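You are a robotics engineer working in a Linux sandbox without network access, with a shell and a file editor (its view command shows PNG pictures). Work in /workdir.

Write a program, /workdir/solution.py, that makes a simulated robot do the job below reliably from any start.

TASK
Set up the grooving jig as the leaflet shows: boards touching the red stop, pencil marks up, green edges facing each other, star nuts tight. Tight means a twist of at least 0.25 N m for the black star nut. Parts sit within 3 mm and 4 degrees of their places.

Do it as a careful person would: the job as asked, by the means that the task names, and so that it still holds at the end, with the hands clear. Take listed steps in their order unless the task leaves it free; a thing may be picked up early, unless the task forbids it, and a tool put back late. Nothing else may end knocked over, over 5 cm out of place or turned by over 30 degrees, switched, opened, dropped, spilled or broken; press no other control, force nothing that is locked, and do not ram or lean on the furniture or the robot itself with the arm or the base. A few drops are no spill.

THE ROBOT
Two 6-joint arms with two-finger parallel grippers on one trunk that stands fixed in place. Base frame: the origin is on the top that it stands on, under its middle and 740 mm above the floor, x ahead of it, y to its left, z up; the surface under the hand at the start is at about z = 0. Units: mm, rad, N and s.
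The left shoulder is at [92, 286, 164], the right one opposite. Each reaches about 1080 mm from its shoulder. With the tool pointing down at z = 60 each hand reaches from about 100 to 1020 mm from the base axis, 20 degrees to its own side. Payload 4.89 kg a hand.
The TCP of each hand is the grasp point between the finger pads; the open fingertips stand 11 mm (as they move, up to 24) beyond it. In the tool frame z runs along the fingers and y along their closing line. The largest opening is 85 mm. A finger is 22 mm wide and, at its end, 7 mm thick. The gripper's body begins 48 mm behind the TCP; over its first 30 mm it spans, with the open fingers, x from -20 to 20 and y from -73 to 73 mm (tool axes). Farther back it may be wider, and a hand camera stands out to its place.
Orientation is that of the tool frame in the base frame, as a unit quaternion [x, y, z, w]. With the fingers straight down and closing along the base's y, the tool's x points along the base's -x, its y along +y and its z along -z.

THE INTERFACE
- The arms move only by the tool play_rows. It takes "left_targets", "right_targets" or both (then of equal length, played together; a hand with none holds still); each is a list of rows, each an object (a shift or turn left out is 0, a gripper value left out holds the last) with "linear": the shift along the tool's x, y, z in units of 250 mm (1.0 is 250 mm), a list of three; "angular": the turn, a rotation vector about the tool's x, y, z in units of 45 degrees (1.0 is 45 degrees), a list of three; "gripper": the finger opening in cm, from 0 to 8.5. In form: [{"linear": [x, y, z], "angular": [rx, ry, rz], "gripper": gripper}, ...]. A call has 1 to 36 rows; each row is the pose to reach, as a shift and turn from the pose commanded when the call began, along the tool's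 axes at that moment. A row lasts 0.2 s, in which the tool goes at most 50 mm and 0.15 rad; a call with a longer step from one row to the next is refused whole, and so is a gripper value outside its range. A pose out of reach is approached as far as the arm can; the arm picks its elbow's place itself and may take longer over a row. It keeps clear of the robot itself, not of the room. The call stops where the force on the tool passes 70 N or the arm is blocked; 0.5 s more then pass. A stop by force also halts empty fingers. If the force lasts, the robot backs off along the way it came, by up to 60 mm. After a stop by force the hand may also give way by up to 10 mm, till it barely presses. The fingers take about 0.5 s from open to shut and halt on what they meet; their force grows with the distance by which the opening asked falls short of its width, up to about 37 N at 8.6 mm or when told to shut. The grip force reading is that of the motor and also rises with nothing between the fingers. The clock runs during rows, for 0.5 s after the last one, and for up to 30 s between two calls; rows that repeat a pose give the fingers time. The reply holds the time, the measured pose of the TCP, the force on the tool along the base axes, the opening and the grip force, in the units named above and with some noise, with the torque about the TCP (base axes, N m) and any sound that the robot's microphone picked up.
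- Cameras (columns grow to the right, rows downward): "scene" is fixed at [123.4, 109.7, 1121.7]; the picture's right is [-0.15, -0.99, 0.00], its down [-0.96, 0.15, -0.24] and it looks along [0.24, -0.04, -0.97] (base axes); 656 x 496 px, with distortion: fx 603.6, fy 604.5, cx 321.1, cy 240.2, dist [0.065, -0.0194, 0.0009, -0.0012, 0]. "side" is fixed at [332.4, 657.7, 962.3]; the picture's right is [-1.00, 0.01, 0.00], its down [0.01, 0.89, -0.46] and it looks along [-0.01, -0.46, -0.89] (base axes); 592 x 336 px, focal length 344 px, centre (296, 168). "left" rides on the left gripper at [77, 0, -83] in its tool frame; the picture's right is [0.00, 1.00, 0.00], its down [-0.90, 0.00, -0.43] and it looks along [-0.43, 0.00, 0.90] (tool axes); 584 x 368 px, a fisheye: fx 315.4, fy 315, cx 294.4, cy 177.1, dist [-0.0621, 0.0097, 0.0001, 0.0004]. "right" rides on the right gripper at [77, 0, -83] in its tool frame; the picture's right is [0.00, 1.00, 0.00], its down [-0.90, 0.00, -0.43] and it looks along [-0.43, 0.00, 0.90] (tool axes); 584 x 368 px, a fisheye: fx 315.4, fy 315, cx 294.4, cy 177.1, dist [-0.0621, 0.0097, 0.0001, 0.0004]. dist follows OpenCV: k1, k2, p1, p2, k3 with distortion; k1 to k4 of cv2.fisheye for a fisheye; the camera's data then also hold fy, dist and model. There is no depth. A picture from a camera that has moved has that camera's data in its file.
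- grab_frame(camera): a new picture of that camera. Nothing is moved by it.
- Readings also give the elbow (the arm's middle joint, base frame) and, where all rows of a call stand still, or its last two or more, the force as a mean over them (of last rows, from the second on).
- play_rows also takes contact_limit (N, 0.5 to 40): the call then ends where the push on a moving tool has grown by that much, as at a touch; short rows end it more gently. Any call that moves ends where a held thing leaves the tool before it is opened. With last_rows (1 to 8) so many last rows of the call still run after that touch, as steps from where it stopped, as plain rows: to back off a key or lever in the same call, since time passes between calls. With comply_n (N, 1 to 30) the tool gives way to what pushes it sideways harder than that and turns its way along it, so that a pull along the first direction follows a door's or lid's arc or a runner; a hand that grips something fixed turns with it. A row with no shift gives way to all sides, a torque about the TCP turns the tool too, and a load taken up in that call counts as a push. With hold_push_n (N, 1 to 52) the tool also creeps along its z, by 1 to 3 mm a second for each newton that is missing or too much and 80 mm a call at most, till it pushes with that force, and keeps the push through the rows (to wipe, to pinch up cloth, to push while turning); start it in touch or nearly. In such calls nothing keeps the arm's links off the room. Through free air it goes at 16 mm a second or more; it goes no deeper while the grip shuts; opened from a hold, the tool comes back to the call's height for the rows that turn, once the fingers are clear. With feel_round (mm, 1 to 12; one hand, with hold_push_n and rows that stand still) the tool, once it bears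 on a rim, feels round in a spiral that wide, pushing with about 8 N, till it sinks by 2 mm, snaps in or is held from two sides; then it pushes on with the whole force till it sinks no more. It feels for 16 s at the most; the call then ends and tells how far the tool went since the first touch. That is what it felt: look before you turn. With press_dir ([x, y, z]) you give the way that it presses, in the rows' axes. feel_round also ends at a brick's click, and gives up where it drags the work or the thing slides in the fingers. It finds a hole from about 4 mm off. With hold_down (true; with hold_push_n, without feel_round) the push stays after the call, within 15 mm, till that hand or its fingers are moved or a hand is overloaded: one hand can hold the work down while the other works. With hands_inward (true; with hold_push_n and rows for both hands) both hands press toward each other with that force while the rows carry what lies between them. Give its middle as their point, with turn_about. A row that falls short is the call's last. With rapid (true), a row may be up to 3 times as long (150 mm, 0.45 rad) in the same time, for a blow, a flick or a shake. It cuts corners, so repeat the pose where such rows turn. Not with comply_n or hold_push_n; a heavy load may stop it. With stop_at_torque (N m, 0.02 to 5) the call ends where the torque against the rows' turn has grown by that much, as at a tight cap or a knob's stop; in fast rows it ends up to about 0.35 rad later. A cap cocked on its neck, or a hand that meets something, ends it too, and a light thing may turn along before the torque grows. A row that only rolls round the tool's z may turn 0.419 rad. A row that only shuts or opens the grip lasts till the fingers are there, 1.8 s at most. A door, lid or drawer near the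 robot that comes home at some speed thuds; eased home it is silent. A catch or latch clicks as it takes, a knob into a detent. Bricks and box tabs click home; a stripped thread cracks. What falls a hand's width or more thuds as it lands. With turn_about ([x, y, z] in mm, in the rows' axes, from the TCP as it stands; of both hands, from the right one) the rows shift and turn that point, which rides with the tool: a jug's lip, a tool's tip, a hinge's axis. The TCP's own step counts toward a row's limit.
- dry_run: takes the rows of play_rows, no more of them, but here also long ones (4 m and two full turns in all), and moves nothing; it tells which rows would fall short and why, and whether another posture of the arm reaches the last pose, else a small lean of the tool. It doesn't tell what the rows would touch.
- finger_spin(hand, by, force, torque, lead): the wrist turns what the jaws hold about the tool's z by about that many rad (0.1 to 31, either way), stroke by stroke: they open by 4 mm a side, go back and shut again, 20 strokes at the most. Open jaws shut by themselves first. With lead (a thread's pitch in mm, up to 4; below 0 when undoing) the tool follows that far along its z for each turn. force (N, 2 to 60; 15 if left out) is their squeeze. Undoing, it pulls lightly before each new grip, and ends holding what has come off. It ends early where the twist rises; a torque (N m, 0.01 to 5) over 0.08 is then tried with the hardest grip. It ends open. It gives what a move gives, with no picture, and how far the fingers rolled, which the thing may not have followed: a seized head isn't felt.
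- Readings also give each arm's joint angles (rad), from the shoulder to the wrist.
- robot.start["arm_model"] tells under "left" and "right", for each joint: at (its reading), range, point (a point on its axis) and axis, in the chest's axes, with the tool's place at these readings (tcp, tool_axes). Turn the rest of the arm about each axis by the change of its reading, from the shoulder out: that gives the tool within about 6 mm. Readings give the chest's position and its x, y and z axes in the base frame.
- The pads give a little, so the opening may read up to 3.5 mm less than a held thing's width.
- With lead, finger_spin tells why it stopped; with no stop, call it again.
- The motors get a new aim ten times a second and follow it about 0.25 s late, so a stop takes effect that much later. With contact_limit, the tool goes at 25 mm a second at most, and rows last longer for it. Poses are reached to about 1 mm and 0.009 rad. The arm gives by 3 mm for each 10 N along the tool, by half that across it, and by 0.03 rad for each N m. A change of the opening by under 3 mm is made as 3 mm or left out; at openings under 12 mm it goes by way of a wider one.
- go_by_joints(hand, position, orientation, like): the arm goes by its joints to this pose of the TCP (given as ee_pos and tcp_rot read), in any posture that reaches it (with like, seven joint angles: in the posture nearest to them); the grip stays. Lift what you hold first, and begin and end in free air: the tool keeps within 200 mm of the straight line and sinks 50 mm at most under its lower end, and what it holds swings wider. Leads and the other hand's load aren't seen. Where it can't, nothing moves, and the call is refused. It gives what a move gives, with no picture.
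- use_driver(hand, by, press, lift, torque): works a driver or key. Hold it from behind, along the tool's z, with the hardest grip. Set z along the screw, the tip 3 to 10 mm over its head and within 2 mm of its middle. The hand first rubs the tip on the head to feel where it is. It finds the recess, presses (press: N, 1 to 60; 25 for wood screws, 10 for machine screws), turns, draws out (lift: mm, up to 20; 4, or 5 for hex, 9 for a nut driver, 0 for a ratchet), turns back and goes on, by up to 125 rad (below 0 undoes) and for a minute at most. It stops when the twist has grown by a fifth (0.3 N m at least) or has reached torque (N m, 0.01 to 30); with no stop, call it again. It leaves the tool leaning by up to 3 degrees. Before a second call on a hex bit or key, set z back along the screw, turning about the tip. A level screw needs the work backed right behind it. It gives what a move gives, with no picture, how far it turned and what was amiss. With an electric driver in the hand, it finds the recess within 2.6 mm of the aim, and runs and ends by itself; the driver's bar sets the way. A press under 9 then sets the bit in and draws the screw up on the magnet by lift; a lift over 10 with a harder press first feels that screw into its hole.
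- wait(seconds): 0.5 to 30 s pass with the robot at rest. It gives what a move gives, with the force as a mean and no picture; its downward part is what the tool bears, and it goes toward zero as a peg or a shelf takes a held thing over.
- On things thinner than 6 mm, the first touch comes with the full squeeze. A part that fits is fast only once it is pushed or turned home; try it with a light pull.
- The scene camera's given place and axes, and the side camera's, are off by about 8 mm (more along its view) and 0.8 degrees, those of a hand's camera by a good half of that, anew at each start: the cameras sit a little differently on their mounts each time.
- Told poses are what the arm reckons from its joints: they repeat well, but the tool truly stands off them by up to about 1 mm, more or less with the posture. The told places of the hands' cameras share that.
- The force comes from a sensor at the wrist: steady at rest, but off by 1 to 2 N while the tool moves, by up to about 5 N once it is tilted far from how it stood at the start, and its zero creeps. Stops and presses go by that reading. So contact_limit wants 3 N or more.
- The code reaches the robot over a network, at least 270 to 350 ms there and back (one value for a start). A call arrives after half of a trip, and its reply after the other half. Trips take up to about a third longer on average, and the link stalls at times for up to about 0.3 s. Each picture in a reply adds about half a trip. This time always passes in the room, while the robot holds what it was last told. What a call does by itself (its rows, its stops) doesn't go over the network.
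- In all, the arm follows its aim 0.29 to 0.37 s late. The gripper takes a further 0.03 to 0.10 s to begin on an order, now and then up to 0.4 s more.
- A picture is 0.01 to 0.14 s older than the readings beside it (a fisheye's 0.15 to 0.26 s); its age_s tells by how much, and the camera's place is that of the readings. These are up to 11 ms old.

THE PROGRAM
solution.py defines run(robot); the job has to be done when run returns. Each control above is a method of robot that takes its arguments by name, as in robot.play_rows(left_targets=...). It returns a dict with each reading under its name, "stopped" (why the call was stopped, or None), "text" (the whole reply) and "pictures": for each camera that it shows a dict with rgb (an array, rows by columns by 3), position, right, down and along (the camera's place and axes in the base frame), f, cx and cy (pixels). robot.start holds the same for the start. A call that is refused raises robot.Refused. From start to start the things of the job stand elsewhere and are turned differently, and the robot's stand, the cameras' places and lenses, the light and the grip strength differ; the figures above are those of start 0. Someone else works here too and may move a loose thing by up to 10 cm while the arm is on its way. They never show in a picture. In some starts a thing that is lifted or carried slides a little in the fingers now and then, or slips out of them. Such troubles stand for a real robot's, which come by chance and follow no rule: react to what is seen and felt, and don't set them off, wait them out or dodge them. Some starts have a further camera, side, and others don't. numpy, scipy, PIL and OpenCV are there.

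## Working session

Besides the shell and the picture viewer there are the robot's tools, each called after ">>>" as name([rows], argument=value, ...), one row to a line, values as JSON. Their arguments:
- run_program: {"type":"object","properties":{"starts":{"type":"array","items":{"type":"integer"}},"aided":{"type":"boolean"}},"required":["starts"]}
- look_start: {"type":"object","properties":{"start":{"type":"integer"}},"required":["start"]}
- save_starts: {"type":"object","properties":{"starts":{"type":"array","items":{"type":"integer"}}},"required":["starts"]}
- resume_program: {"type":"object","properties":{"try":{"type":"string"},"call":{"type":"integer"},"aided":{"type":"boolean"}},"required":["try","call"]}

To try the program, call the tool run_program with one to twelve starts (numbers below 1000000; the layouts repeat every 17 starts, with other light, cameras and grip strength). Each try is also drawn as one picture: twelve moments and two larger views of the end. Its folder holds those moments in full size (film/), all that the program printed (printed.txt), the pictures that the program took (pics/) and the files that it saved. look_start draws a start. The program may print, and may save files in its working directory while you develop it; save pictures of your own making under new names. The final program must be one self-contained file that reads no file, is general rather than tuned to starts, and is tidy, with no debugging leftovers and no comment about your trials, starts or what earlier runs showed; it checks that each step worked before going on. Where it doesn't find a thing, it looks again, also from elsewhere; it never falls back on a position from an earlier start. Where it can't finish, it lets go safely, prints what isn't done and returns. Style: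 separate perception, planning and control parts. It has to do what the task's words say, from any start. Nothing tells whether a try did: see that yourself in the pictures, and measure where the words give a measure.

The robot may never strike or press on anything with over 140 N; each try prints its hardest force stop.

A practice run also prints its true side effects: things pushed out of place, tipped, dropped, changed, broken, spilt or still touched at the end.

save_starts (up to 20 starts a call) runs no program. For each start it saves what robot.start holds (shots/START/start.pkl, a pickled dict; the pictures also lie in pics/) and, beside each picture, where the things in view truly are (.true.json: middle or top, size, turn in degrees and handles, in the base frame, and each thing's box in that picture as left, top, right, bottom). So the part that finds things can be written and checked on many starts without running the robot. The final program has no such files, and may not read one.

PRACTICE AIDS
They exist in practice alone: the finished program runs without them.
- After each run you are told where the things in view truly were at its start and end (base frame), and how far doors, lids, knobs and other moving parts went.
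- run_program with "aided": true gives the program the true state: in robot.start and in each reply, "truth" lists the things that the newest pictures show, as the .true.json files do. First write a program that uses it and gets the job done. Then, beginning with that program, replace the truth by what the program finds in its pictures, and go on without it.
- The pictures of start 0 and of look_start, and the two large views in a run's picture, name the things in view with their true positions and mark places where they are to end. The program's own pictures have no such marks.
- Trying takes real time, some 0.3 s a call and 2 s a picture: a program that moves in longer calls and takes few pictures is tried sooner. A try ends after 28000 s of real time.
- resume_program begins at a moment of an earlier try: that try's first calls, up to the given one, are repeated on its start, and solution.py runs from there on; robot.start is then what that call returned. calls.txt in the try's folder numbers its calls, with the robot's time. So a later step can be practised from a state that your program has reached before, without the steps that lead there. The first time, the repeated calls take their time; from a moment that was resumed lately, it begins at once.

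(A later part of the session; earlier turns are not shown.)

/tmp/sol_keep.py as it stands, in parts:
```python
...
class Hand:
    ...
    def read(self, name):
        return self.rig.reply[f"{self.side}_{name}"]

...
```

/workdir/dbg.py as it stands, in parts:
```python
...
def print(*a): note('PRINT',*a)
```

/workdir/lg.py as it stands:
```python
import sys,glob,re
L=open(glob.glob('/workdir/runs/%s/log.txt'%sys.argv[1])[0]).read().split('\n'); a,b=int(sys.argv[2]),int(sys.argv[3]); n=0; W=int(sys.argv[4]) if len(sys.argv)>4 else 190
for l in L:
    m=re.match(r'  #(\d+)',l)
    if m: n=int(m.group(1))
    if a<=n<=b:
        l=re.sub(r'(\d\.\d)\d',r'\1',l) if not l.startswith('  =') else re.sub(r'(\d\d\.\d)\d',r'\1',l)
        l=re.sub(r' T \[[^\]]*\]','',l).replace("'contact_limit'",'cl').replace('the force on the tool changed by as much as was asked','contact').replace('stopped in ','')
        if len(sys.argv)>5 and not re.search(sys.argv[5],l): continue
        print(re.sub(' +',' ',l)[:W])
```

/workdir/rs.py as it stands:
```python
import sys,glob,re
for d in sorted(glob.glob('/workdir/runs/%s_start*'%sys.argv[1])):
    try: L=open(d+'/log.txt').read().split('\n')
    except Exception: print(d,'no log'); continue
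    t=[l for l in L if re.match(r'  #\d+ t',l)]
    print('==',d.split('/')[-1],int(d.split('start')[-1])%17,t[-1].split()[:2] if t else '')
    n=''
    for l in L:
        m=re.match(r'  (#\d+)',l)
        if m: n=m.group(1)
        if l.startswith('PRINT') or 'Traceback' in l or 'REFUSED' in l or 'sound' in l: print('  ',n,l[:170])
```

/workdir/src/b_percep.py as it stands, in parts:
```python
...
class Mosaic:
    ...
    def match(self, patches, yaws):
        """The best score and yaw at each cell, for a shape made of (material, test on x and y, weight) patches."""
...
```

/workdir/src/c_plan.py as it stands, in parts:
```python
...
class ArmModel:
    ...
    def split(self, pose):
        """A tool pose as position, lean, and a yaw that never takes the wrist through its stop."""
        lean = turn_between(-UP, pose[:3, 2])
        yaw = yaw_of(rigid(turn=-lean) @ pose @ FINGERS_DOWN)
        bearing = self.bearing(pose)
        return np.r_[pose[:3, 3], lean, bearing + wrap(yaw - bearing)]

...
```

>>> run_program(starts=[131,134,135,137,138,139,140], aided=true)

```text
start 131: the program ran to its end; ended at 1647 s after 482 calls; force stops 0; side effects: none; picture: runs/027_start131/film.png
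truly, at the start (base frame, mm): penciled maple board middle [425.0, 342.0, 8.0], turned 1.0 degrees; walnut fence strip middle [211.0, 526.0, 8.0], turned -8.0 degrees; green-edged guide rail middle [300.0, -236.0, 6.0], turned 87.0 degrees; penciled maple board middle [388.0, 421.0, 8.0], turned -2.0 degrees; walnut fence strip middle [324.0, -141.0, 8.0], turned 1.0 degrees; green-edged guide rail middle [315.0, -347.0, 6.0], turned -94.0 degrees; wide washer middle [490.0, 158.0, 18.0], turned -88.0 degrees; wide washer middle [491.0, 114.0, 18.0], turned -88.0 degrees; wide washer middle [492.0, 70.0, 18.0], turned -88.0 degrees; wide washer middle [494.0, 26.0, 18.0], turned -88.0 degrees; black star nut middle [454.0, 269.0, 21.0], turned -124.0 degrees; black star nut middle [526.0, 259.0, 13.0], turned -82.0 degrees; black star nut middle [458.0, -276.0, 13.0], turned 13.0 degrees; black star nut middle [520.0, -206.0, 13.0], turned -65.0 degrees; grooving jig leaflet middle [679.0, 80.0, 133.0], turned -90.0 degrees; hardware board middle [492.0, 92.0, 9.0], turned -88.0 degrees
truly, at the end (base frame, mm): penciled maple board middle [304.0, 80.0, 26.0], turned -90.0 degrees; walnut fence strip middle [401.0, 80.0, 26.0], turned 90.0 degrees; green-edged guide rail middle [330.0, 142.0, 40.0], turned 90.0 degrees; penciled maple board middle [356.0, 80.0, 26.0], turned -90.0 degrees; walnut fence strip middle [259.0, 80.0, 26.0], turned 90.0 degrees; green-edged guide rail middle [330.0, 17.0, 40.0], turned -90.0 degrees; wide washer middle [259.0, 143.0, 47.0], turned -167.0 degrees; wide washer middle [259.0, 17.0, 47.0], turned -159.0 degrees; black star nut middle [259.0, 142.0, 60.0], turned 137.0 degrees; black star nut middle [401.0, 142.0,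 60.0], turned 174.0 degrees; black star nut middle [401.0, 17.0, 60.0], turned 174.0 degrees; black star nut middle [259.0, 17.0, 60.0], turned 169.0 degrees

start 134: the program ran to its end; ended at 1757 s after 547 calls; force stops 0; side effects: none; picture: runs/027_start134/film.png
truly, at the start (base frame, mm): penciled maple board middle [316.0, 192.0, 8.0], turned -3.0 degrees; walnut fence strip middle [259.0, 428.0, 8.0], turned -69.0 degrees; green-edged guide rail middle [243.0, -396.0, 6.0], turned 80.0 degrees; penciled maple board middle [325.0, 269.0, 8.0], turned 0.0 degrees; walnut fence strip middle [167.0, -305.0, 8.0], turned -6.0 degrees; green-edged guide rail middle [220.0, -498.0, 6.0], turned 75.0 degrees; wide washer middle [445.0, -4.0, 18.0], turned -90.0 degrees; wide washer middle [445.0, -48.0, 18.0], turned -90.0 degrees; wide washer middle [445.0, -92.0, 18.0], turned -90.0 degrees; wide washer middle [445.0, -136.0, 18.0], turned -90.0 degrees; black star nut middle [402.0, 113.0, 15.0], turned -84.0 degrees; black star nut middle [493.0, 102.0, 13.0], turned -3.0 degrees; black star nut middle [358.0, -305.0, 13.0], turned -128.0 degrees; black star nut middle [463.0, -313.0, 13.0], turned -118.0 degrees; grooving jig leaflet middle [629.0, -70.0, 133.0], turned -90.0 degrees
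truly, at the end (base frame, mm): penciled maple board middle [253.0, -70.0, 26.0], turned -90.0 degrees; walnut fence strip middle [352.0, -70.0, 26.0], turned 90.0 degrees; green-edged guide rail middle [280.0, -8.0, 40.0], turned 90.0 degrees; penciled maple board middle [306.0, -70.0, 26.0], turned -90.0 degrees; walnut fence strip middle [209.0, -70.0, 26.0], turned 90.0 degrees; green-edged guide rail middle [280.0, -133.0, 40.0], turned -90.0 degrees; wide washer middle [209.0, -7.0, 47.0], turned -158.0 degrees; wide washer middle [351.0, -132.0, 47.0], turned -22.0 degrees; wide washer middle [208.0, -132.0, 47.0], turned -175.0 degrees; black star nut middle [209.0, -8.0, 60.0], turned 119.0 degrees; black star nut middle [351.0, -8.0, 60.0], turned 144.0 degrees; black star nut middle [209.0, -133.0, 60.0], turned -27.0 degrees; black star nut middle [351.0, -133.0, 60.0], turned 58.0 degrees; pointed walnut brace middle [337.0, 810.0, 15.0], turned 0.0 degrees; pointed walnut brace middle [233.0, 810.0, 15.0], turned 0.0 degrees; short lattice bar middle [285.0, 855.0, 15.0], turned 0.0 degrees

start 135: the program ran to its end; ended at 1829 s after 555 calls; force stops 0; side effects: none; picture: runs/027_start135/film.png
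truly, at the start (base frame, mm): penciled maple board middle [288.0, 234.0, 8.0], turned -4.0 degrees; walnut fence strip middle [327.0, 415.0, 8.0], turned -167.0 degrees; green-edged guide rail middle [262.0, -318.0, 6.0], turned 84.0 degrees; penciled maple board middle [394.0, 323.0, 8.0], turned -1.0 degrees; walnut fence strip middle [268.0, -244.0, 8.0], turned -2.0 degrees; green-edged guide rail middle [502.0, -486.0, 6.0], turned 30.0 degrees; wide washer middle [498.0, 36.0, 18.0], turned -91.0 degrees; wide washer middle [497.0, -8.0, 18.0], turned -91.0 degrees; wide washer middle [496.0, -52.0, 18.0], turned -91.0 degrees; wide washer middle [495.0, -96.0, 18.0], turned -91.0 degrees; black star nut middle [455.0, 123.0, 13.0], turned -60.0 degrees; black star nut middle [502.0, 226.0, 13.0], turned -137.0 degrees; black star nut middle [178.0, -352.0, 13.0], turned 32.0 degrees; black star nut middle [516.0, -205.0, 22.0], turned -66.0 degrees; grooving jig leaflet middle [665.0, -46.0, 133.0], turned -92.0 degrees; hardware board middle [496.0, -30.0, 9.0], turned -91.0 degrees
truly, at the end (base frame, mm): penciled maple board middle [304.0, -20.0, 26.0], turned -90.0 degrees; walnut fence strip middle [401.0, -19.0, 26.0], turned -90.0 degrees; green-edged guide rail middle [329.0, -82.0, 40.0], turned -90.0 degrees; penciled maple board middle [356.0, -20.0, 26.0], turned -90.0 degrees; walnut fence strip middle [259.0, -20.0, 26.0], turned -90.0 degrees; green-edged guide rail middle [329.0, 42.0, 40.0], turned 90.0 degrees; wide washer middle [259.0, 42.0, 47.0], turned 170.0 degrees; wide washer middle [401.0, -82.0, 47.0], turned 158.0 degrees; wide washer middle [259.0, -83.0, 47.0], turned -97.0 degrees; black star nut middle [401.0, -83.0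, 60.0], turned -124.0 degrees; black star nut middle [401.0, 42.0, 60.0], turned -6.0 degrees; black star nut middle [259.0, -83.0, 60.0], turned 173.0 degrees; black star nut middle [259.0, 42.0, 60.0], turned 146.0 degrees; lattice parts board middle [335.0, 905.0, 10.0], turned -90.0 degrees

start 137: the program ran to its end; ended at 1784 s after 553 calls; force stops 0; side effects: none; picture: runs/027_start137/film.png
truly, at the start (base frame, mm): penciled maple board middle [358.0, 136.0, 8.0], turned -5.0 degrees; walnut fence strip middle [269.0, 339.0, 8.0], turned -3.0 degrees; green-edged guide rail middle [391.0, -412.0, 6.0], turned -85.0 degrees; penciled maple board middle [371.0, 223.0, 8.0], turned 0.0 degrees; walnut fence strip middle [284.0, -341.0, 8.0], turned 0.0 degrees; green-edged guide rail middle [186.0, -538.0, 6.0], turned 101.0 degrees; wide washer middle [504.0, -59.0, 18.0], turned -86.0 degrees; wide washer middle [507.0, -103.0, 18.0], turned -86.0 degrees; wide washer middle [510.0, -147.0, 18.0], turned -86.0 degrees; wide washer middle [513.0, -191.0, 18.0], turned -86.0 degrees; black star nut middle [554.0, 44.0, 19.0], turned 87.0 degrees; black star nut middle [456.0, -99.0, 15.0], turned 34.0 degrees; black star nut middle [525.0, -406.0, 13.0], turned -177.0 degrees; black star nut middle [239.0, -408.0, 13.0], turned 90.0 degrees; grooving jig leaflet middle [672.0, -117.0, 133.0], turned -91.0 degrees; hardware board middle [508.0, -125.0, 9.0], turned -86.0 degrees
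truly, at the end (base frame, mm): penciled maple board middle [304.0, -120.0, 26.0], turned -90.0 degrees; walnut fence strip middle [402.0, -120.0, 26.0], turned -90.0 degrees; green-edged guide rail middle [330.0, -58.0, 40.0], turned 90.0 degrees; penciled maple board middle [357.0, -120.0, 26.0], turned -90.0 degrees; walnut fence strip middle [259.0, -121.0, 26.0], turned -90.0 degrees; green-edged guide rail middle [330.0, -183.0, 40.0], turned -90.0 degrees; wide washer middle [259.0, -58.0, 47.0], turned -175.0 degrees; wide washer middle [401.0, -57.0, 47.0], turned -156.0 degrees; wide washer middle [258.0, -183.0, 47.0], turned -109.0 degrees; wide washer middle [401.0, -182.0, 47.0], turned 0.0 degrees; black star nut middle [401.0, -183.0, 60.0], turned 172.0 degrees; black star nut middle [401.0, -58.0, 60.0], turned -61.0 degrees; black star nut middle [259.0, -58.0, 60.0], turned -31.0 degrees; black star nut middle [259.0, -183.0, 60.0], turned -99.0 degrees

start 138: the program ran to its end; ended at 1982 s after 661 calls; force stops 0; side effects: none; picture: runs/027_start138/film.png
truly, at the start (base frame, mm): penciled maple board middle [375.0, 235.0, 8.0], turned 0.0 degrees; walnut fence strip middle [292.0, 477.0, 8.0], turned 42.0 degrees; green-edged guide rail middle [366.0, -343.0, 6.0], turned 99.0 degrees; penciled maple board middle [455.0, 321.0, 8.0], turned -7.0 degrees; walnut fence strip middle [330.0, -258.0, 8.0], turned 1.0 degrees; green-edged guide rail middle [327.0, -486.0, 6.0], turned -125.0 degrees; wide washer middle [495.0, 46.0, 18.0], turned -90.0 degrees; wide washer middle [495.0, 2.0, 18.0], turned -90.0 degrees; wide washer middle [495.0, -42.0, 18.0], turned -90.0 degrees; wide washer middle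 [495.0, -86.0, 18.0], turned -90.0 degrees; black star nut middle [507.0, 172.0, 22.0], turned 169.0 degrees; black star nut middle [495.0, 94.0, 22.0], turned -90.0 degrees; black star nut middle [561.0, -284.0, 13.0], turned 69.0 degrees; black star nut middle [453.0, -192.0, 15.0], turned 169.0 degrees; grooving jig leaflet middle [671.0, 12.0, 133.0], turned -92.0 degrees; hardware board middle [495.0, -20.0, 9.0], turned -90.0 degrees
truly, at the end (base frame, mm): penciled maple board middle [303.0, -20.0, 26.0], turned -90.0 degrees; walnut fence strip middle [402.0, -20.0, 26.0], turned 90.0 degrees; green-edged guide rail middle [330.0, 42.0, 40.0], turned 90.0 degrees; penciled maple board middle [355.0, -20.0, 26.0], turned -90.0 degrees; walnut fence strip middle [259.0, -20.0, 26.0], turned -90.0 degrees; green-edged guide rail middle [330.0, -82.0, 40.0], turned -90.0 degrees; wide washer middle [401.0, -82.0, 47.0], turned -169.0 degrees; wide washer middle [258.0, 42.0, 47.0], turned -102.0 degrees; wide washer middle [401.0, 42.0, 47.0], turned 180.0 degrees; wide washer middle [259.0, -83.0, 47.0], turned 180.0 degrees; black star nut middle [259.0, 42.0, 60.0], turned 50.0 degrees; black star nut middle [401.0, -83.0, 60.0], turned -71.0 degrees; black star nut middle [259.0, -83.0, 60.0], turned -134.0 degrees; black star nut middle [401.0, 42.0, 60.0], turned -72.0 degrees; pointed walnut brace middle [283.0, 827.0, 15.0], turned 0.0 degrees; pointed walnut brace middle [387.0, 827.0, 15.0], turned 0.0 degrees

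start 139: the program ran to its end; ended at 1634 s after 477 calls; force stops 0; side effects: none; picture: runs/027_start139/film.png
truly, at the start (base frame, mm): penciled maple board middle [300.0, 336.0, 8.0], turned -2.0 degrees; walnut fence strip middle [307.0, 573.0, 8.0], turned -125.0 degrees; green-edged guide rail middle [325.0, -220.0, 6.0], turned 90.0 degrees; penciled maple board middle [375.0, 419.0, 8.0], turned 0.0 degrees; walnut fence strip middle [327.0, -161.0, 8.0], turned -1.0 degrees; green-edged guide rail middle [113.0, -235.0, 6.0], turned 34.0 degrees; wide washer middle [503.0, 136.0, 18.0], turned -88.0 degrees; wide washer middle [504.0, 92.0, 18.0], turned -88.0 degrees; wide washer middle [506.0, 48.0, 18.0], turned -88.0 degrees; wide washer middle [507.0, 4.0, 18.0], turned -88.0 degrees; black star nut middle [476.0, 253.0, 22.0], turned 14.0 degrees; black star nut middle [457.0, -40.0, 13.0], turned 136.0 degrees; black star nut middle [388.0, -282.0, 13.0], turned -173.0 degrees; black star nut middle [515.0, -212.0, 13.0], turned -166.0 degrees; grooving jig leaflet middle [670.0, 120.0, 133.0], turned -92.0 degrees; hardware board middle [505.0, 70.0, 9.0], turned -88.0 degrees
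truly, at the end (base frame, mm): penciled maple board middle [304.0, 80.0, 26.0], turned -90.0 degrees; walnut fence strip middle [401.0, 80.0, 26.0], turned -90.0 degrees; green-edged guide rail middle [331.0, 142.0, 40.0], turned 90.0 degrees; penciled maple board middle [356.0, 80.0, 26.0], turned -90.0 degrees; walnut fence strip middle [259.0, 80.0, 26.0], turned -90.0 degrees; green-edged guide rail middle [329.0, 18.0, 40.0], turned -90.0 degrees; black star nut middle [259.0, 142.0, 60.0], turned -118.0 degrees; black star nut middle [401.0, 142.0, 60.0], turned 45.0 degrees; black star nut middle [259.0, 17.0, 60.0], turned 86.0 degrees; black star nut middle [401.0, 17.0, 60.0], turned 114.0 degrees

start 140: the program ran to its end; ended at 1734 s after 539 calls; force stops 0; side effects: none; picture: runs/027_start140/film.png
truly, at the start (base frame, mm): penciled maple board middle [262.0, 113.0, 8.0], turned 10.0 degrees; walnut fence strip middle [379.0, 354.0, 8.0], turned 1.0 degrees; green-edged guide rail middle [309.0, -453.0, 6.0], turned -74.0 degrees; penciled maple board middle [329.0, 218.0, 8.0], turned -4.0 degrees; walnut fence strip middle [352.0, -359.0, 8.0], turned -8.0 degrees; green-edged guide rail middle [308.0, -576.0, 6.0], turned 109.0 degrees; wide washer middle [524.0, -84.0, 18.0], turned -90.0 degrees; wide washer middle [525.0, -128.0, 18.0], turned -90.0 degrees; wide washer middle [525.0, -172.0, 18.0], turned -90.0 degrees; wide washer middle [525.0, -216.0, 18.0], turned -90.0 degrees; black star nut middle [542.0, 90.0, 13.0], turned -6.0 degrees; black star nut middle [527.0, -275.0, 22.0], turned -8.0 degrees; black star nut middle [468.0, 95.0, 13.0], turned -108.0 degrees; black star nut middle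 [526.0, -411.0, 13.0], turned -15.0 degrees; grooving jig leaflet middle [681.0, -99.0, 133.0], turned -90.0 degrees; hardware board middle [525.0, -150.0, 9.0], turned -90.0 degrees
truly, at the end (base frame, mm): penciled maple board middle [304.0, -120.0, 26.0], turned -90.0 degrees; walnut fence strip middle [401.0, -120.0, 26.0], turned 90.0 degrees; green-edged guide rail middle [329.0, -58.0, 40.0], turned 90.0 degrees; penciled maple board middle [356.0, -120.0, 26.0], turned -90.0 degrees; walnut fence strip middle [259.0, -120.0, 26.0], turned -90.0 degrees; green-edged guide rail middle [330.0, -183.0, 40.0], turned -90.0 degrees; wide washer middle [259.0, -57.0, 47.0], turned -110.0 degrees; wide washer middle [401.0, -58.0, 47.0], turned -24.0 degrees; wide washer middle [259.0, -183.0, 47.0], turned 168.0 degrees; wide washer middle [401.0, -183.0, 47.0], turned -23.0 degrees; black star nut middle [401.0, -182.0, 60.0], turned 146.0 degrees; black star nut middle [259.0, -58.0, 60.0], turned -60.0 degrees; black star nut middle [401.0, -57.0, 60.0], turned 121.0 degrees; black star nut middle [259.0, -182.0, 60.0], turned -147.0 degrees; pointed walnut brace middle [283.0, 727.0, 15.0], turned 0.0 degrees; pointed walnut brace middle [283.0, 760.0, 15.0], turned 0.0 degrees
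```

```bash
cd /workdir && python3 rs.py 027; grep -c leant runs/027*/log.txt; ls runs/027_start131; cat runs/027_start131/printed.txt | tail -20
```

```text
== 027_start131 12 ['#482', 't1647.1']
   #482 PRINT The jig is set up.
   #482 PRINT cpu 93 s, 308 MB
== 027_start134 15 ['#547', 't1756.5']
   #547 PRINT The jig is set up.
   #547 PRINT cpu 96 s, 303 MB
== 027_start135 16 ['#555', 't1829.1']
   #505 PRINT star nut 4: the star nut is not where it was
   #555 PRINT The jig is set up.
   #555 PRINT cpu 162 s, 313 MB
== 027_start137 1 ['#553', 't1783.8']
   #553 PRINT The jig is set up.
   #553 PRINT cpu 102 s, 312 MB
== 027_start138 2 ['#661', 't1981.6']
   #76 PRINT board 2: stopped in row 13 (left hand): the held thing left the tool; the commanded pose is now the measured one
   #184 PRINT fence strip 1: the fence strip does not go over the studs
   #344 PRINT washer 1: the fingers did not get hold of the washer
   #371 PRINT washer 1: the fingers did not get hold of the washer
   #497 PRINT washer 4: stopped in row 14 (left hand): the held thing left the tool; the commanded pose is now the measured one
   #661 PRINT The jig is set up.
   #661 PRINT cpu 205 s, 313 MB
== 027_start139 3 ['#477', 't1633.7']
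   #477 PRINT The jig is set up.
   #477 PRINT cpu 85 s, 307 MB
== 027_start140 4 ['#539', 't1733.8']
   #79 PRINT board 2: stopped in row 6 (right hand): the held thing left the tool; the commanded pose is now the measured one
   #344 PRINT washer 3: stopped in row 10 (right hand): the held thing left the tool; the commanded pose is now the measured one
   #539 PRINT The jig is set up.
   #539 PRINT cpu 136 s, 310 MB
runs/027_start131/log.txt:0
runs/027_start134/log.txt:0
runs/027_start135/log.txt:0
runs/027_start137/log.txt:0
runs/027_start138/log.txt:0
runs/027_start139/log.txt:0
runs/027_start140/log.txt:0
calls.txt
dump.pkl
film
film.png
log.txt
pics
printed.txt
solution.py
```

View /workdir/runs/027_start139/film.png

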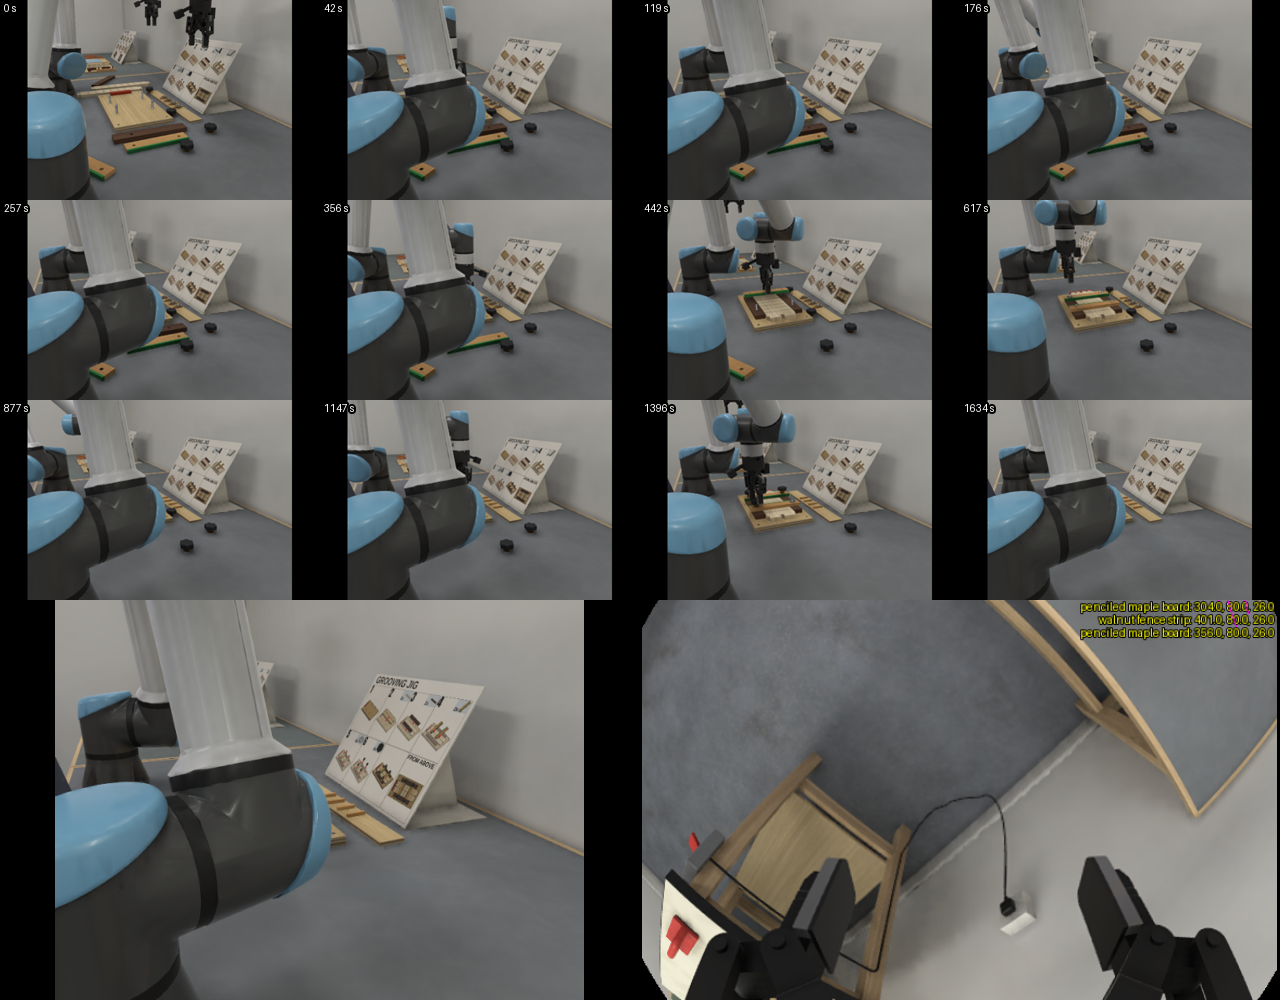

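```bash
cd /workdir && python3 lg.py 027_start138 140 186 170 | cut -c1-200 | head -120
```

```text
 #140 look right pic49 <261.1 -19.4 101.7 y-179.7 t179.6>
 = fit_jig <-0.27 -0.27 -0.18 y-0.11 t0.02>
 #141 t349.5 r 2r <261.0 -20.2 56.8 y-179.7 t179.7> F [ 0.9 -0.9 0.7] gap 66.2 0.1 
 #142 t351.7 r 6r {cl: 4.0} <261.3 -19.8 38.7 y-179.7 t179.7> F [ 0.6 -0.8 0.3] gap 66.2 0.0 
 #143 t353.6 r 5r {cl: 8} <266.7 -19.5 38.6 y-179.7 t179.7> F [ 0.5 -0.8 1.4] gap 66.2 0.1 
 #144 t355.6 r 5r <262.5 -19.9 100.8 y-179.7 t179.5> F [ 0.5 -0.4 0.5] gap 66.2 0.1 
< push False
> see_to (slot:board[ 0. 26.], slot:board[ 0. -26.])
 #145 t357.9 r 7r <350.1 -20.2 205.2 y-179.8 t147.4> F [-0.5 -1. 1.2] gap 85.3 0.1 
 #146 look right pic50 <350.1 -20.2 205.2 y-179.8 t147.4>
 = fit_jig <-0.35 -0.02 0.16 y-0.10 t0.03>
 = measure_placed board, pic50, <303.7 -19.3 34.3 y90.1 t0.03>, () -> <302.9 -19.1 33.9 y90.2 t0.07> 0.0s
 = measure_placed board, pic50, <356.0 -18.7 34.4 y89.8 t0.03>, () -> <356.0 -18.5 34.3 y89.8 t0.33> 0.0s
INSPECT board<0.7 26.8 15.5 y0.1 t0.0> board<1.2 -26.2 15.9 y-0.2 t0.3> unseen 0
> examine fence strip<329.7 -256.4 16.0 y2.1 t0.0>
 #147 t361.5 r 10r <329.9 -256.7 148.5 y-148.5 t179.7> F [0.7 0.4 1.2] gap 85.3 0.1 
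 #148 look right pic51 <329.9 -256.7 148.5 y-148.5 t179.7>
 #149 t364.3 r 7r <330.1 -256.5 148.2 y-58.1 t179.6> F [ 0.8 -0.2 0.7] gap 85.3 0.1 
 #150 look right pic52 <330.1 -256.5 148.2 y-58.1 t179.6>
 = fit_lying fence strip, (pic51, pic52), <329.7 -256.4 16.0 y2.14 t0.00> -> (<329.5 -257.8 16.0 y1.52 t0.00>, 0.96) 0.1s
 = measure_lying fence strip, (pic51, pic52), <329.7 -256.4 16.0 y2.14 t0.00> -> <329.5 -257.8 16.0 y1.52 t0.00> 0.1s
> take Grip(right fence strip<329.5 -257.8 16.0 y1.5 t0.0> hold<0.0 0.0 13.4 y180.0 t180.0> o54)
 #151 t369.4 r 18r <329.5 -257.6 122.8 y-178.4 t180.0> F [ 0. -0.2 0.9] gap 54.4 0.1 
 #152 look right pic53 <329.5 -257.6 122.8 y-178.4 t180.0>
 = measure_again fence strip, pic53, <329.5 -257.8 16.0 y1.52 t0.00> -> <329.6 -257.5 16.0 y1.54 t0.00> 0.0s
 #153 t371.7 r 4r <330.1 -257.7 57.9 y-178.9 t179.6> F [-0.2 0.7 0.5] gap 54.4 0.1 
 #154 look right pic54 <330.1 -257.7 57.9 y-178.9 t179.6>
 = measure_again fence strip, pic54, <329.6 -257.5 16.0 y1.54 t0.00> -> <329.2 -257.7 16.0 y1.53 t0.00> 0.0s
 #155 t375.0 r 9r {cl: 4.0} <329.0 -257.0 29.1 y-178.4 t179.8> F [ 0.4 -0.9 1.2] gap 54.4 0.1 
 #156 t376.5 r 2r <329.0 -256.9 29.2 y-178.4 t179.7> F [0.6 0.4 1.1] gap 36.0 35.6 
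 #157 t378.7 r 6r <328.7 -257.3 122.6 y-178.4 t179.7> F [ 1.3 0. -0.5] gap 36.0 35.5 
 #158 look right pic55 <328.7 -257.3 122.6 y-178.4 t179.7>
 = fit_held_flat fence strip, pic55, <328.9 -258.1 109.4 y1.53 t0.00> -> (<329.9 -257.0 108.9 y1.53 t0.04>, 0.98) 0.0s
< take right
> slip_over_studs right, <-0.0 71.3 27.5 y0.0 t0.0>
> line_up right, <-0.0 71.3 27.5 y0.0 t0.0>, 28.5, 0.4
 #159 t382.9 r 14r <257.7 -21.1 123.4 y-89.5 t179.4> F [ 0.7 -1.2 -0.2] gap 36.0 35.9 
 #160 look right pic56 <257.7 -21.1 123.4 y-89.5 t179.4>
 = fit_held_flat fence strip, pic56, <257.5 -19.8 109.7 y90.4 t0.44> -> (<257.1 -19.6 107.1 y90.5 t0.39>, 0.97) 0.0s
 = fit_jig <-0.10 -0.15 0.03 y-0.24 t0.01>
 #161 t385.1 r 3r <258.9 -21.6 90.0 y-90.0 t179.8> F [ 0.1 -0.3 -0.5] gap 36.0 35.7 
 #162 look right pic57 <258.9 -21.6 90.0 y-90.0 t179.8>
 = fit_held_flat fence strip, pic57, <258.1 -20.0 73.7 y90.0 t0.38> -> (<258.3 -20.1 73.5 y90.0 t0.41>, 0.98) 0.0s
 = fit_jig <-0.11 -0.14 -0.12 y-0.18 t0.03>
 #163 t387.0 r 2r <259.0 -21.6 90.2 y-90.0 t179.8> F [ 0.1 -0.4 -0.5] gap 36.0 36.2 
 #164 look right pic58 <259.0 -21.6 90.2 y-90.0 t179.8>
 = fit_held_flat fence strip, pic58, <258.4 -20.1 73.7 y90.0 t0.41> -> (<258.3 -20.1 73.6 y90.0 t0.43>, 0.99) 0.0s
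 = fit_jig <-0.11 -0.12 -0.17 y-0.18 t0.04>
 #165 t388.8 r 2r <259.3 -21.5 90.8 y-90.0 t179.5> F [ 0.5 -0.1 -0.1] gap 36.0 36.1 
 #166 look right pic59 <259.3 -21.5 90.8 y-90.0 t179.5>
 = fit_held_flat fence strip, pic59, <258.6 -20.1 74.2 y90.0 t0.20> -> (<258.5 -20.1 74.6 y90.0 t0.25>, 0.97) 0.0s
 = fit_jig <-0.11 -0.30 0.07 y-0.16 t0.03>
 #167 t390.7 r 2r <259.9 -21.0 90.5 y-90.0 t179.5> F [ 0.2 -0.2 0. ] gap 36.0 36.3 
< line_up <259.5 -21.1 61.9 y-89.9 t179.7>
 #168 t392.7 r 5r {cl: 4.0} <260.0 -21.3 83.7 y-90.0 t179.6> F [ 0.5 -0.8 -0.2] gap 36.0 36.3 
 #169 t395.0 r 7r {cl: 4.0} <259.3 -20.7 65.9 y-90.0 t179.7> F [ 1.4 -1.3 -0.9] gap 36.0 35.9 STOP row 7 (right hand): contact; the commanded pose now lies on the row's l
 #170 t396.7 r 4r <259.4 -21.2 100.0 y-90.1 t179.7> F [ 0.5 -0.2 -0.6] gap 36.0 35.9 
> line_up right, <-0.0 71.3 27.5 y0.0 t0.0>, 28.5, 0.4
 #171 t398.0 r 2r <258.9 -21.5 125.9 y-89.6 t179.7> F [ 0.7 -0.4 -0.2] gap 36.0 35.4 
 #172 look right pic60 <258.9 -21.5 125.9 y-89.6 t179.7>
 = fit_held_flat fence strip, pic60, <258.1 -20.0 109.7 y90.3 t0.03> -> (<258.3 -20.0 109.2 y90.3 t0.20>, 0.97) 0.0s
 = fit_jig <-0.17 -0.10 -0.08 y-0.25 t0.01>
 #173 t400.1 r 3r <259.2 -21.3 91.1 y-90.1 t179.7> F [ 1.2 -0.4 -0.5] gap 36.0 36.6 
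 #174 look right pic61 <259.2 -21.3 91.1 y-90.1 t179.7>
 = fit_held_flat fence strip, pic61, <258.6 -19.8 74.4 y89.8 t0.14> -> (<258.7 -19.8 75.3 y89.8 t0.15>, 0.98) 0.0s
 = fit_jig <-0.33 -0.23 0.58 y-0.18 t0.03>
< line_up <259.1 -21.1 61.8 y-90.1 t179.6>
 #175 t402.6 r 5r {cl: 4.0} <259.2 -21.2 83.1 y-90.1 t179.7> F [ 0.3 -0.4 0.7] gap 36.0 35.8 
 #176 t404.9 r 7r {cl: 4.0} <259.2 -21.3 65.1 y-90.1 t179.7> F [ 0.4 -0.3 0. ] gap 36.0 36.0 STOP row 7 (right hand): contact; the commanded pose now lies on the row's li
 #177 t406.7 r 4r <259.2 -21.4 100.8 y-90.1 t179.7> F [ 1. 0. -0.4] gap 36.0 36.3 
> line_up right, <-0.0 71.3 27.5 y0.0 t0.0>, 28.5, 0.4
 #178 t408.0 r 2r <258.4 -20.8 125.5 y-89.6 t179.7> F [ 1.2 -0.9 -0.3] gap 36.0 35.4 
 #179 look right pic62 <258.4 -20.8 125.5 y-89.6 t179.7>
 = fit_held_flat fence strip, pic62, <257.9 -19.3 109.7 y90.3 t0.15> -> (<257.7 -19.5 109.2 y90.3 t0.29>, 0.96) 0.0s
 = fit_jig <-0.18 -0.32 0.10 y-0.24 t0.01>
 #180 t410.1 r 3r <259.4 -21.2 91.0 y-90.1 t179.3> F [1.4 0.1 0. ] gap 36.0 35.9 
 #181 look right pic63 <259.4 -21.2 91.0 y-90.1 t179.3>
 = fit_held_flat fence strip, pic63, <258.8 -20.0 74.7 y89.9 t0.22> -> (<259.0 -19.8 74.9 y89.9 t0.26>, 0.97) 0.0s
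 = fit_jig <-0.30 -0.34 0.19 y-0.16 t0.03>
< line_up <259.3 -20.9 61.6 y-90.1 t179.4>
 #182 t412.6 r 5r {cl: 4.0} <259.4 -21.2 83.6 y-90.1 t179.3> F [ 1.4 -0.9 -0.2] gap 36.0 34.9 
 #183 t414.9 r 7r {cl: 4.0} <259.7 -20.7 65.7 y-90.1 t179.4> F [ 0.5 -0.2 2.2] gap 36.0 35.6 STOP row 7 (right hand): contact; the commanded pose now lies on the row's li
 #184 t416.6 r 4r <259.8 -20.8 100.4 y-90.1 t179.4> F [ 0.8 -0.5 -0.1] gap 36.0 36.2 
! Setback in slip_over_studs the fence strip does not go over the studs
PRINT fence strip 1: the fence strip does not go over the studs
> recover 
 #185 t418.4 r 4r <259.5 -21.2 129.6 y-90.1 t179.4> F [ 1.1 -0.8 -1. ] gap 36.0 36.0 
> set_down right, <444.0 320.0 16.0 y-179.9 t0.0>
 #186 t422.3 r 14r <443.7 321.2 124.7 y0.2 t179.5> F [ 1.4 -0.4 -0.3] gap 36.0 35.4 
```

```bash
cd /workdir && python3 lg.py 027_start138 120 260 170 "INSPECT|> push|< push|Setback|slip_over|STOP" | cut -c1-200 | head -60; grep -n "def squaring_pushes" -A42 src/c_plan.py; grep -n "BOARD = \|STRIP = \|RAIL = " -A2 src/a_head.py
```

```text
 #121 t313.5 r 12r {cl: 8} <304.3 -190.7 46.4 y-90.0 t179.7> F [-0.2 -1.6 0.5] gap 0.0 30.6 STOP row 12 (right hand): contact; the commanded pose now lies on the row's li
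< push True
> push <-192.4 -26.0 4.0 y0.0 t0.0>, 24.9, 0, 8
 #127 t325.1 r 14r {cl: 8} <356.2 -190.8 46.4 y-90.0 t179.4> F [ 0.6 -1.1 0.5] gap 0.0 31.0 STOP row 14 (right hand): contact; the commanded pose now lies on the row's li
< push True
INSPECT board<0.5 26.9 15.2 y0.1 t0.1> board<1.3 -25.8 16.2 y-0.3 t0.4> unseen 0
> push <0.0 69.2 4.0 y-90.0 t0.0>, 6.2, 66, 8
< push False
INSPECT board<0.5 26.8 15.5 y0.1 t0.0> board<1.0 -26.2 16.0 y-0.2 t0.2> unseen 0
> push <0.0 69.1 4.0 y-90.0 t0.0>, 6.1, 66, 8
< push False
INSPECT board<0.7 26.8 15.5 y0.1 t0.0> board<1.2 -26.2 15.9 y-0.2 t0.3> unseen 0
> slip_over_studs right, <-0.0 71.3 27.5 y0.0 t0.0>
 #169 t395.0 r 7r {cl: 4.0} <259.3 -20.7 65.9 y-90.0 t179.7> F [ 1.4 -1.3 -0.9] gap 36.0 35.9 STOP row 7 (right hand): contact; the commanded pose now lies on the row's l
 #176 t404.9 r 7r {cl: 4.0} <259.2 -21.3 65.1 y-90.1 t179.7> F [ 0.4 -0.3 0. ] gap 36.0 36.0 STOP row 7 (right hand): contact; the commanded pose now lies on the row's li
 #183 t414.9 r 7r {cl: 4.0} <259.7 -20.7 65.7 y-90.1 t179.4> F [ 0.5 -0.2 2.2] gap 36.0 35.6 STOP row 7 (right hand): contact; the commanded pose now lies on the row's li
! Setback in slip_over_studs the fence strip does not go over the studs
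 #189 t427.8 r 10r {cl: 4.0} <446.3 320.4 32.1 y0.1 t179.5> F [ 0.2 -0.6 1. ] gap 36.0 35.8 STOP row 10 (right hand): contact; the commanded pose now lies on the row's li
INSPECT board<0.3 26.8 15.6 y0.0 t0.1> board<1.4 -26.2 16.1 y-0.5 t0.6> unseen 0
> push <0.0 68.8 4.0 y-90.0 t0.0>, 5.8, 66, 8
< push False
> push <0.0 -69.3 4.0 y90.0 t0.0>, 6.3, 66, 8
< push False
INSPECT board<0.2 26.6 15.9 y0.0 t0.2> board<0.6 -25.7 16.0 y0.1 t0.0> unseen 0
> slip_over_studs left, <-0.0 71.3 27.5 y0.0 t0.0>
INSPECT board<0.2 26.6 15.9 y0.0 t0.2> board<0.6 -25.7 16.0 y0.1 t0.0> strip<0.1 70.7 15.7 y0.2 t0.0> unseen 0
INSPECT board<0.1 26.6 16.1 y0.1 t0.2> board<0.3 -25.7 16.0 y0.0 t0.0> strip<-0.0 71.3 16.0 y0.0 t0.0> unseen 0
538:    def squaring_pushes(self, slack):
539-        """(slot, start, travel, fingers' gap) of the pushes that the boards need, sideways first, in the jig's frame."""
540-        from_afar, sideways, lengthways = [], [], []
541-        for slot, fence in zip(self.scene.slots_of(BOARD), self.scene.slots_of(STRIP)):
542-            lies, sign = inverse(self.scene.jig) @ slot.part.pose, np.sign(slot.pose[1, 3])
543-            edge = (sign * carry(lies, [(x * STRIP.length / 2, sign * BOARD.width / 2, 0) for x in (-1, 1)])[:, 1]).max()
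544-            if edge > BOARD.width + slack and fence.part is None:
545-                sideways.append((slot, level(0, sign * (edge + 16), 4, -sign * np.pi / 2), edge + 5 - BOARD.width, 66))
546-            short = (slot.pose - lies)[0, 3]
547-            if short > 22:
548-                from_afar.append((slot, level(*carry(lies, (-BOARD.length / 2 - 19, 0, 0))[:2], 4), short, 0))
549-            elif short > slack:
550-                lengthways.append((slot, level(lies[0, 3] - BOARD.length / 2 - 19, slot.pose[1, 3], 4), short + 11, 0))
551-        return from_afar or sideways + lengthways
552-
553-    def fingertips_at(self, spot, gap, may_lean):
554-        """An arm, and its pose with the fingertips at the spot and closing along its y, as upright as can be; or None."""
555-        axes = [(0, 1, 0), (0, -1, 0)] + ([(1, 0, 0), (-1, 0, 0)] if gap == 0 else [])
556-        leans = [np.zeros(3)] + [angle * np.array(axis) for angle in (0.2, 0.35, 0.5) for axis in axes if may_lean]
557-        for lean, side, yaw in itertools.product(leans, self.sides_for(spot[:3, 3]), (0, np.pi)):
558-            pose = spot @ rigid(10 * np.sin(length(lean)) * UP, lean) @ tool_pose(tip_reach(gap) * UP, yaw)
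559-            if self.reaches(side, pose, gap):
560-                return side, pose
561-        return None
562-
563-    def can_spin(self, side, tool, part):
564-        """Whether this arm has room to turn its wrist at the tool's pose, or as much as the other has."""
565-        poses = [tool @ level(yaw=turn * np.pi / 8) for turn in range(16)]
566-        room = {one: (self.space(one, 58, part).clearance(poses) > 3).sum() for one in self.arms}
567-        return room[side] >= room[OTHER_SIDE[side]]
568-
569-    def free_places(self, part, poses):
570-        """The poses, moved to where the part lies well clear of all else and within easy reach; the best first."""
571-        spots = np.mgrid[220:541:32, -640:641:32, 0:1].reshape(3, -1).T
572-        feet = np.array([arm.base * (1, 1, 0) for arm in self.arms.values()])
573-        spots = spots[(length(spots[:, None] - feet).min(1) > 275) & self.scene.on_bench(spots, 70)]
574-        others = Boxes(self.scene.things(part) + [(self.scene.jig, Scene.BENCH_ENDS)]
575-                       + [(level(*foot), ((-85, -85, 0), (85, 85, 100))) for foot in feet])
576-        options = []
577-        for pose in poses:
578-            places = np.array([shifted(pose, spot) for spot in spots])
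579-            room = Boxes([(np.eye(4), part.kind.block)]).gap_to_boxes(places, others)
580-            cost = length(spots[:, :2] - part.middle[:2]) - 6 * np.minimum(room, 70)
180:BOARD = Kind("board", 320, 52, 16, "maple", mark=("maple", [(x, y, 0) for x in (-147, -149, -151) for y in (-1, 0, 1)]))
181:STRIP = Kind("fence strip", 240, 36, 16, "walnut", STUD_X)
182:RAIL = Kind("guide rail", 192, 40, 12, "beech", STUD_Y, ("green", [(x, -17, 0) for x in range(-90, 91, 10)]))
183-WASHER = Kind("washer", 24, 24, 2, discs=((12, 0, -2),))
184-NUT = Kind("star nut", 39.5, 39.5, 25, discs=((19.75, 0, -13), (9.5, -13, -25)))
185:HARDWARE_BOARD = Kind("hardware board", 400, 52, 9, "plywood",
186-                      ridges=tuple(((x - 3, -18, 0), (x + 3, 18, 8)) for x in (-66, -22, 22, 66)))
187-HOLE_RADIUS, GREEN_BAND, PENCIL_SPACING, THREAD_PITCH = 4.5, 6.0, 36.0, 1.25
```

```bash
cd /workdir && cat > t_push.py <<'E'
import re,glob,numpy as np
out=[];ends=[]
for d in sorted(glob.glob('runs/02[05-7]_start*')+glob.glob('runs/019*')):
    try: L=open(d+'/log.txt').read().split('\n')
    except Exception: continue
    last=[];ins=None
    for l in L:
        m=re.match(r'> push <(\S+) (\S+) 4.0 y(-?90)',l)
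        if m: last.append(np.sign(float(m.group(2))))
        if l.startswith('INSPECT'):
            b=re.findall(r'board<(\S+) (\S+) \S+ y(\S+)',l)
            if len(b)==2:
                ins=[abs(float(x[1]))-26+120*abs(np.sin(np.radians(float(x[2])%180 if 0 else float(x[2])))) for x in b]
                if last:
                    out.append(ins[0] if last[-1]>0 else ins[1])
                last=[]
        m=re.match(r'> slip_over_studs \w+, <\S+ (-?71.3)',l)
        if m and ins: ends.append(ins[0] if float(m.group(1))>0 else ins[1])
print(len(out),np.percentile(out,[0,10,25,50,75,90,100]).round(2)); print(len(ends),np.percentile(ends,[0,10,25,50,75,90,100]).round(2))
E
python3 t_push.py; grep -c "does not go over" runs/0{19,20,21,25,26,27}_start*/log.txt | grep -v ":0"; python3 lg.py 027_start138 330 400 200 "take|Setback|STOP|regrip|drag|ease|gap 1[0-9]\." | cut -c1-220 | head -50
```

```text
runs/027_start138/log.txt:2
> take Grip(left washer<494.9 1.7 20.3 y147.9 t0.0> hold<0.0 0.0 19.2 y-120.0 t180.0> o42)
 #343 t744.5 l 2r <495.7 3.2 41.4 y27.9 t179.6> F [ 0.2 -1.1 2.4] gap 14.0 0.1 
! Setback in take the fingers did not get hold of the washer
> take Grip(right washer<493.0 -10.1 15.9 y163.0 t19.2> hold<-0.7 1.1 21.3 y-56.8 t154.2> o42)
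 #370 t817.4 r 2r <495.4 -18.4 36.3 y104.4 t135.6> F [-0.2 -1.2 1. ] gap 13.7 0.1 
! Setback in take the fingers did not get hold of the washer
> take Grip(left washer<490.5 -8.7 12.1 y-23.8 t0.0> hold<-3.4 5.9 26.7 y-60.0 t140.0> o30)
 #400 t892.7 l 19r {cl: 4.0} <490.0 -2.1 34.1 y-83.6 t139.9> F [ 0.5 -1. 0.7] gap 29.9 0.1 STOP row 19 (left hand): contact; the commanded pose now lies on the row's line, as far along as tTraceback (most recent call last):
  File "/workdir/t_push.py", line 19, in <module>
    print(len(out),np.percentile(out,[0,10,25,50,75,90,100]).round(2)); print(len(ends),np.percentile(ends,[0,10,25,50,75,90,100]).round(2))
                   ~~~~~~~~~~~~~^^^^^^^^^^^^^^^^^^^^^^^^^^^^
    return _quantile_unchecked(
        a, q, axis, out, overwrite_input, method, keepdims, weights)
    return _ureduce(a,
                    func=_quantile_ureduce_func,
    ...<5 lines>...
                    overwrite_input=overwrite_input,
                    method=method)
    r = func(a, **kwargs)
    result = _quantile(arr,
                       quantiles=q,
    ...<2 lines>...
                       out=out,
                       weights=wgt)
    slices_having_nans = np.isnan(arr[-1, ...])
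                                  ~~~^^^^^^^^^
IndexError: index -1 is out of bounds for axis 0 with size 0
```

```bash
cd /workdir && grep -m3 "> push" runs/027_start138/log.txt | cat -A | cut -c1-150; grep -m2 "INSPECT" runs/027_start138/log.txt | cut -c1-200;  grep -m1 "> slip_over" runs/027_start138/log.txt
```

```text
> push <0.00 77.01 4.00 y-90.00 t0.00>, 14.01, 66, 8$
> push <0.00 -77.80 4.00 y90.00 t0.00>, 14.80, 66, 8$
> push <-187.64 26.00 4.00 y0.00 t0.00>, 20.14, 0, 8$
INSPECT board<-9.00 34.69 16.20 y-0.07 t0.08> unseen 0
INSPECT board<-9.15 34.84 16.51 y-0.07 t0.16> board<-13.07 -34.91 16.20 y-0.38 t0.17> unseen 0
> slip_over_studs right, <-0.00 71.30 27.50 y0.00 t0.00>
```

```bash
cd /workdir && sed -i 's/ 4.0 y(-?90)/ 4.00 y(-?90)/; s/(-?71.3)/(-?71.3)/' t_push.py && python3 t_push.py
```

```text
87 [-0.93 -0.05  0.28  0.68  0.92  1.15  1.47]
206 [-1.18 -0.13  0.14  0.43  0.74  0.96  2.89]
```

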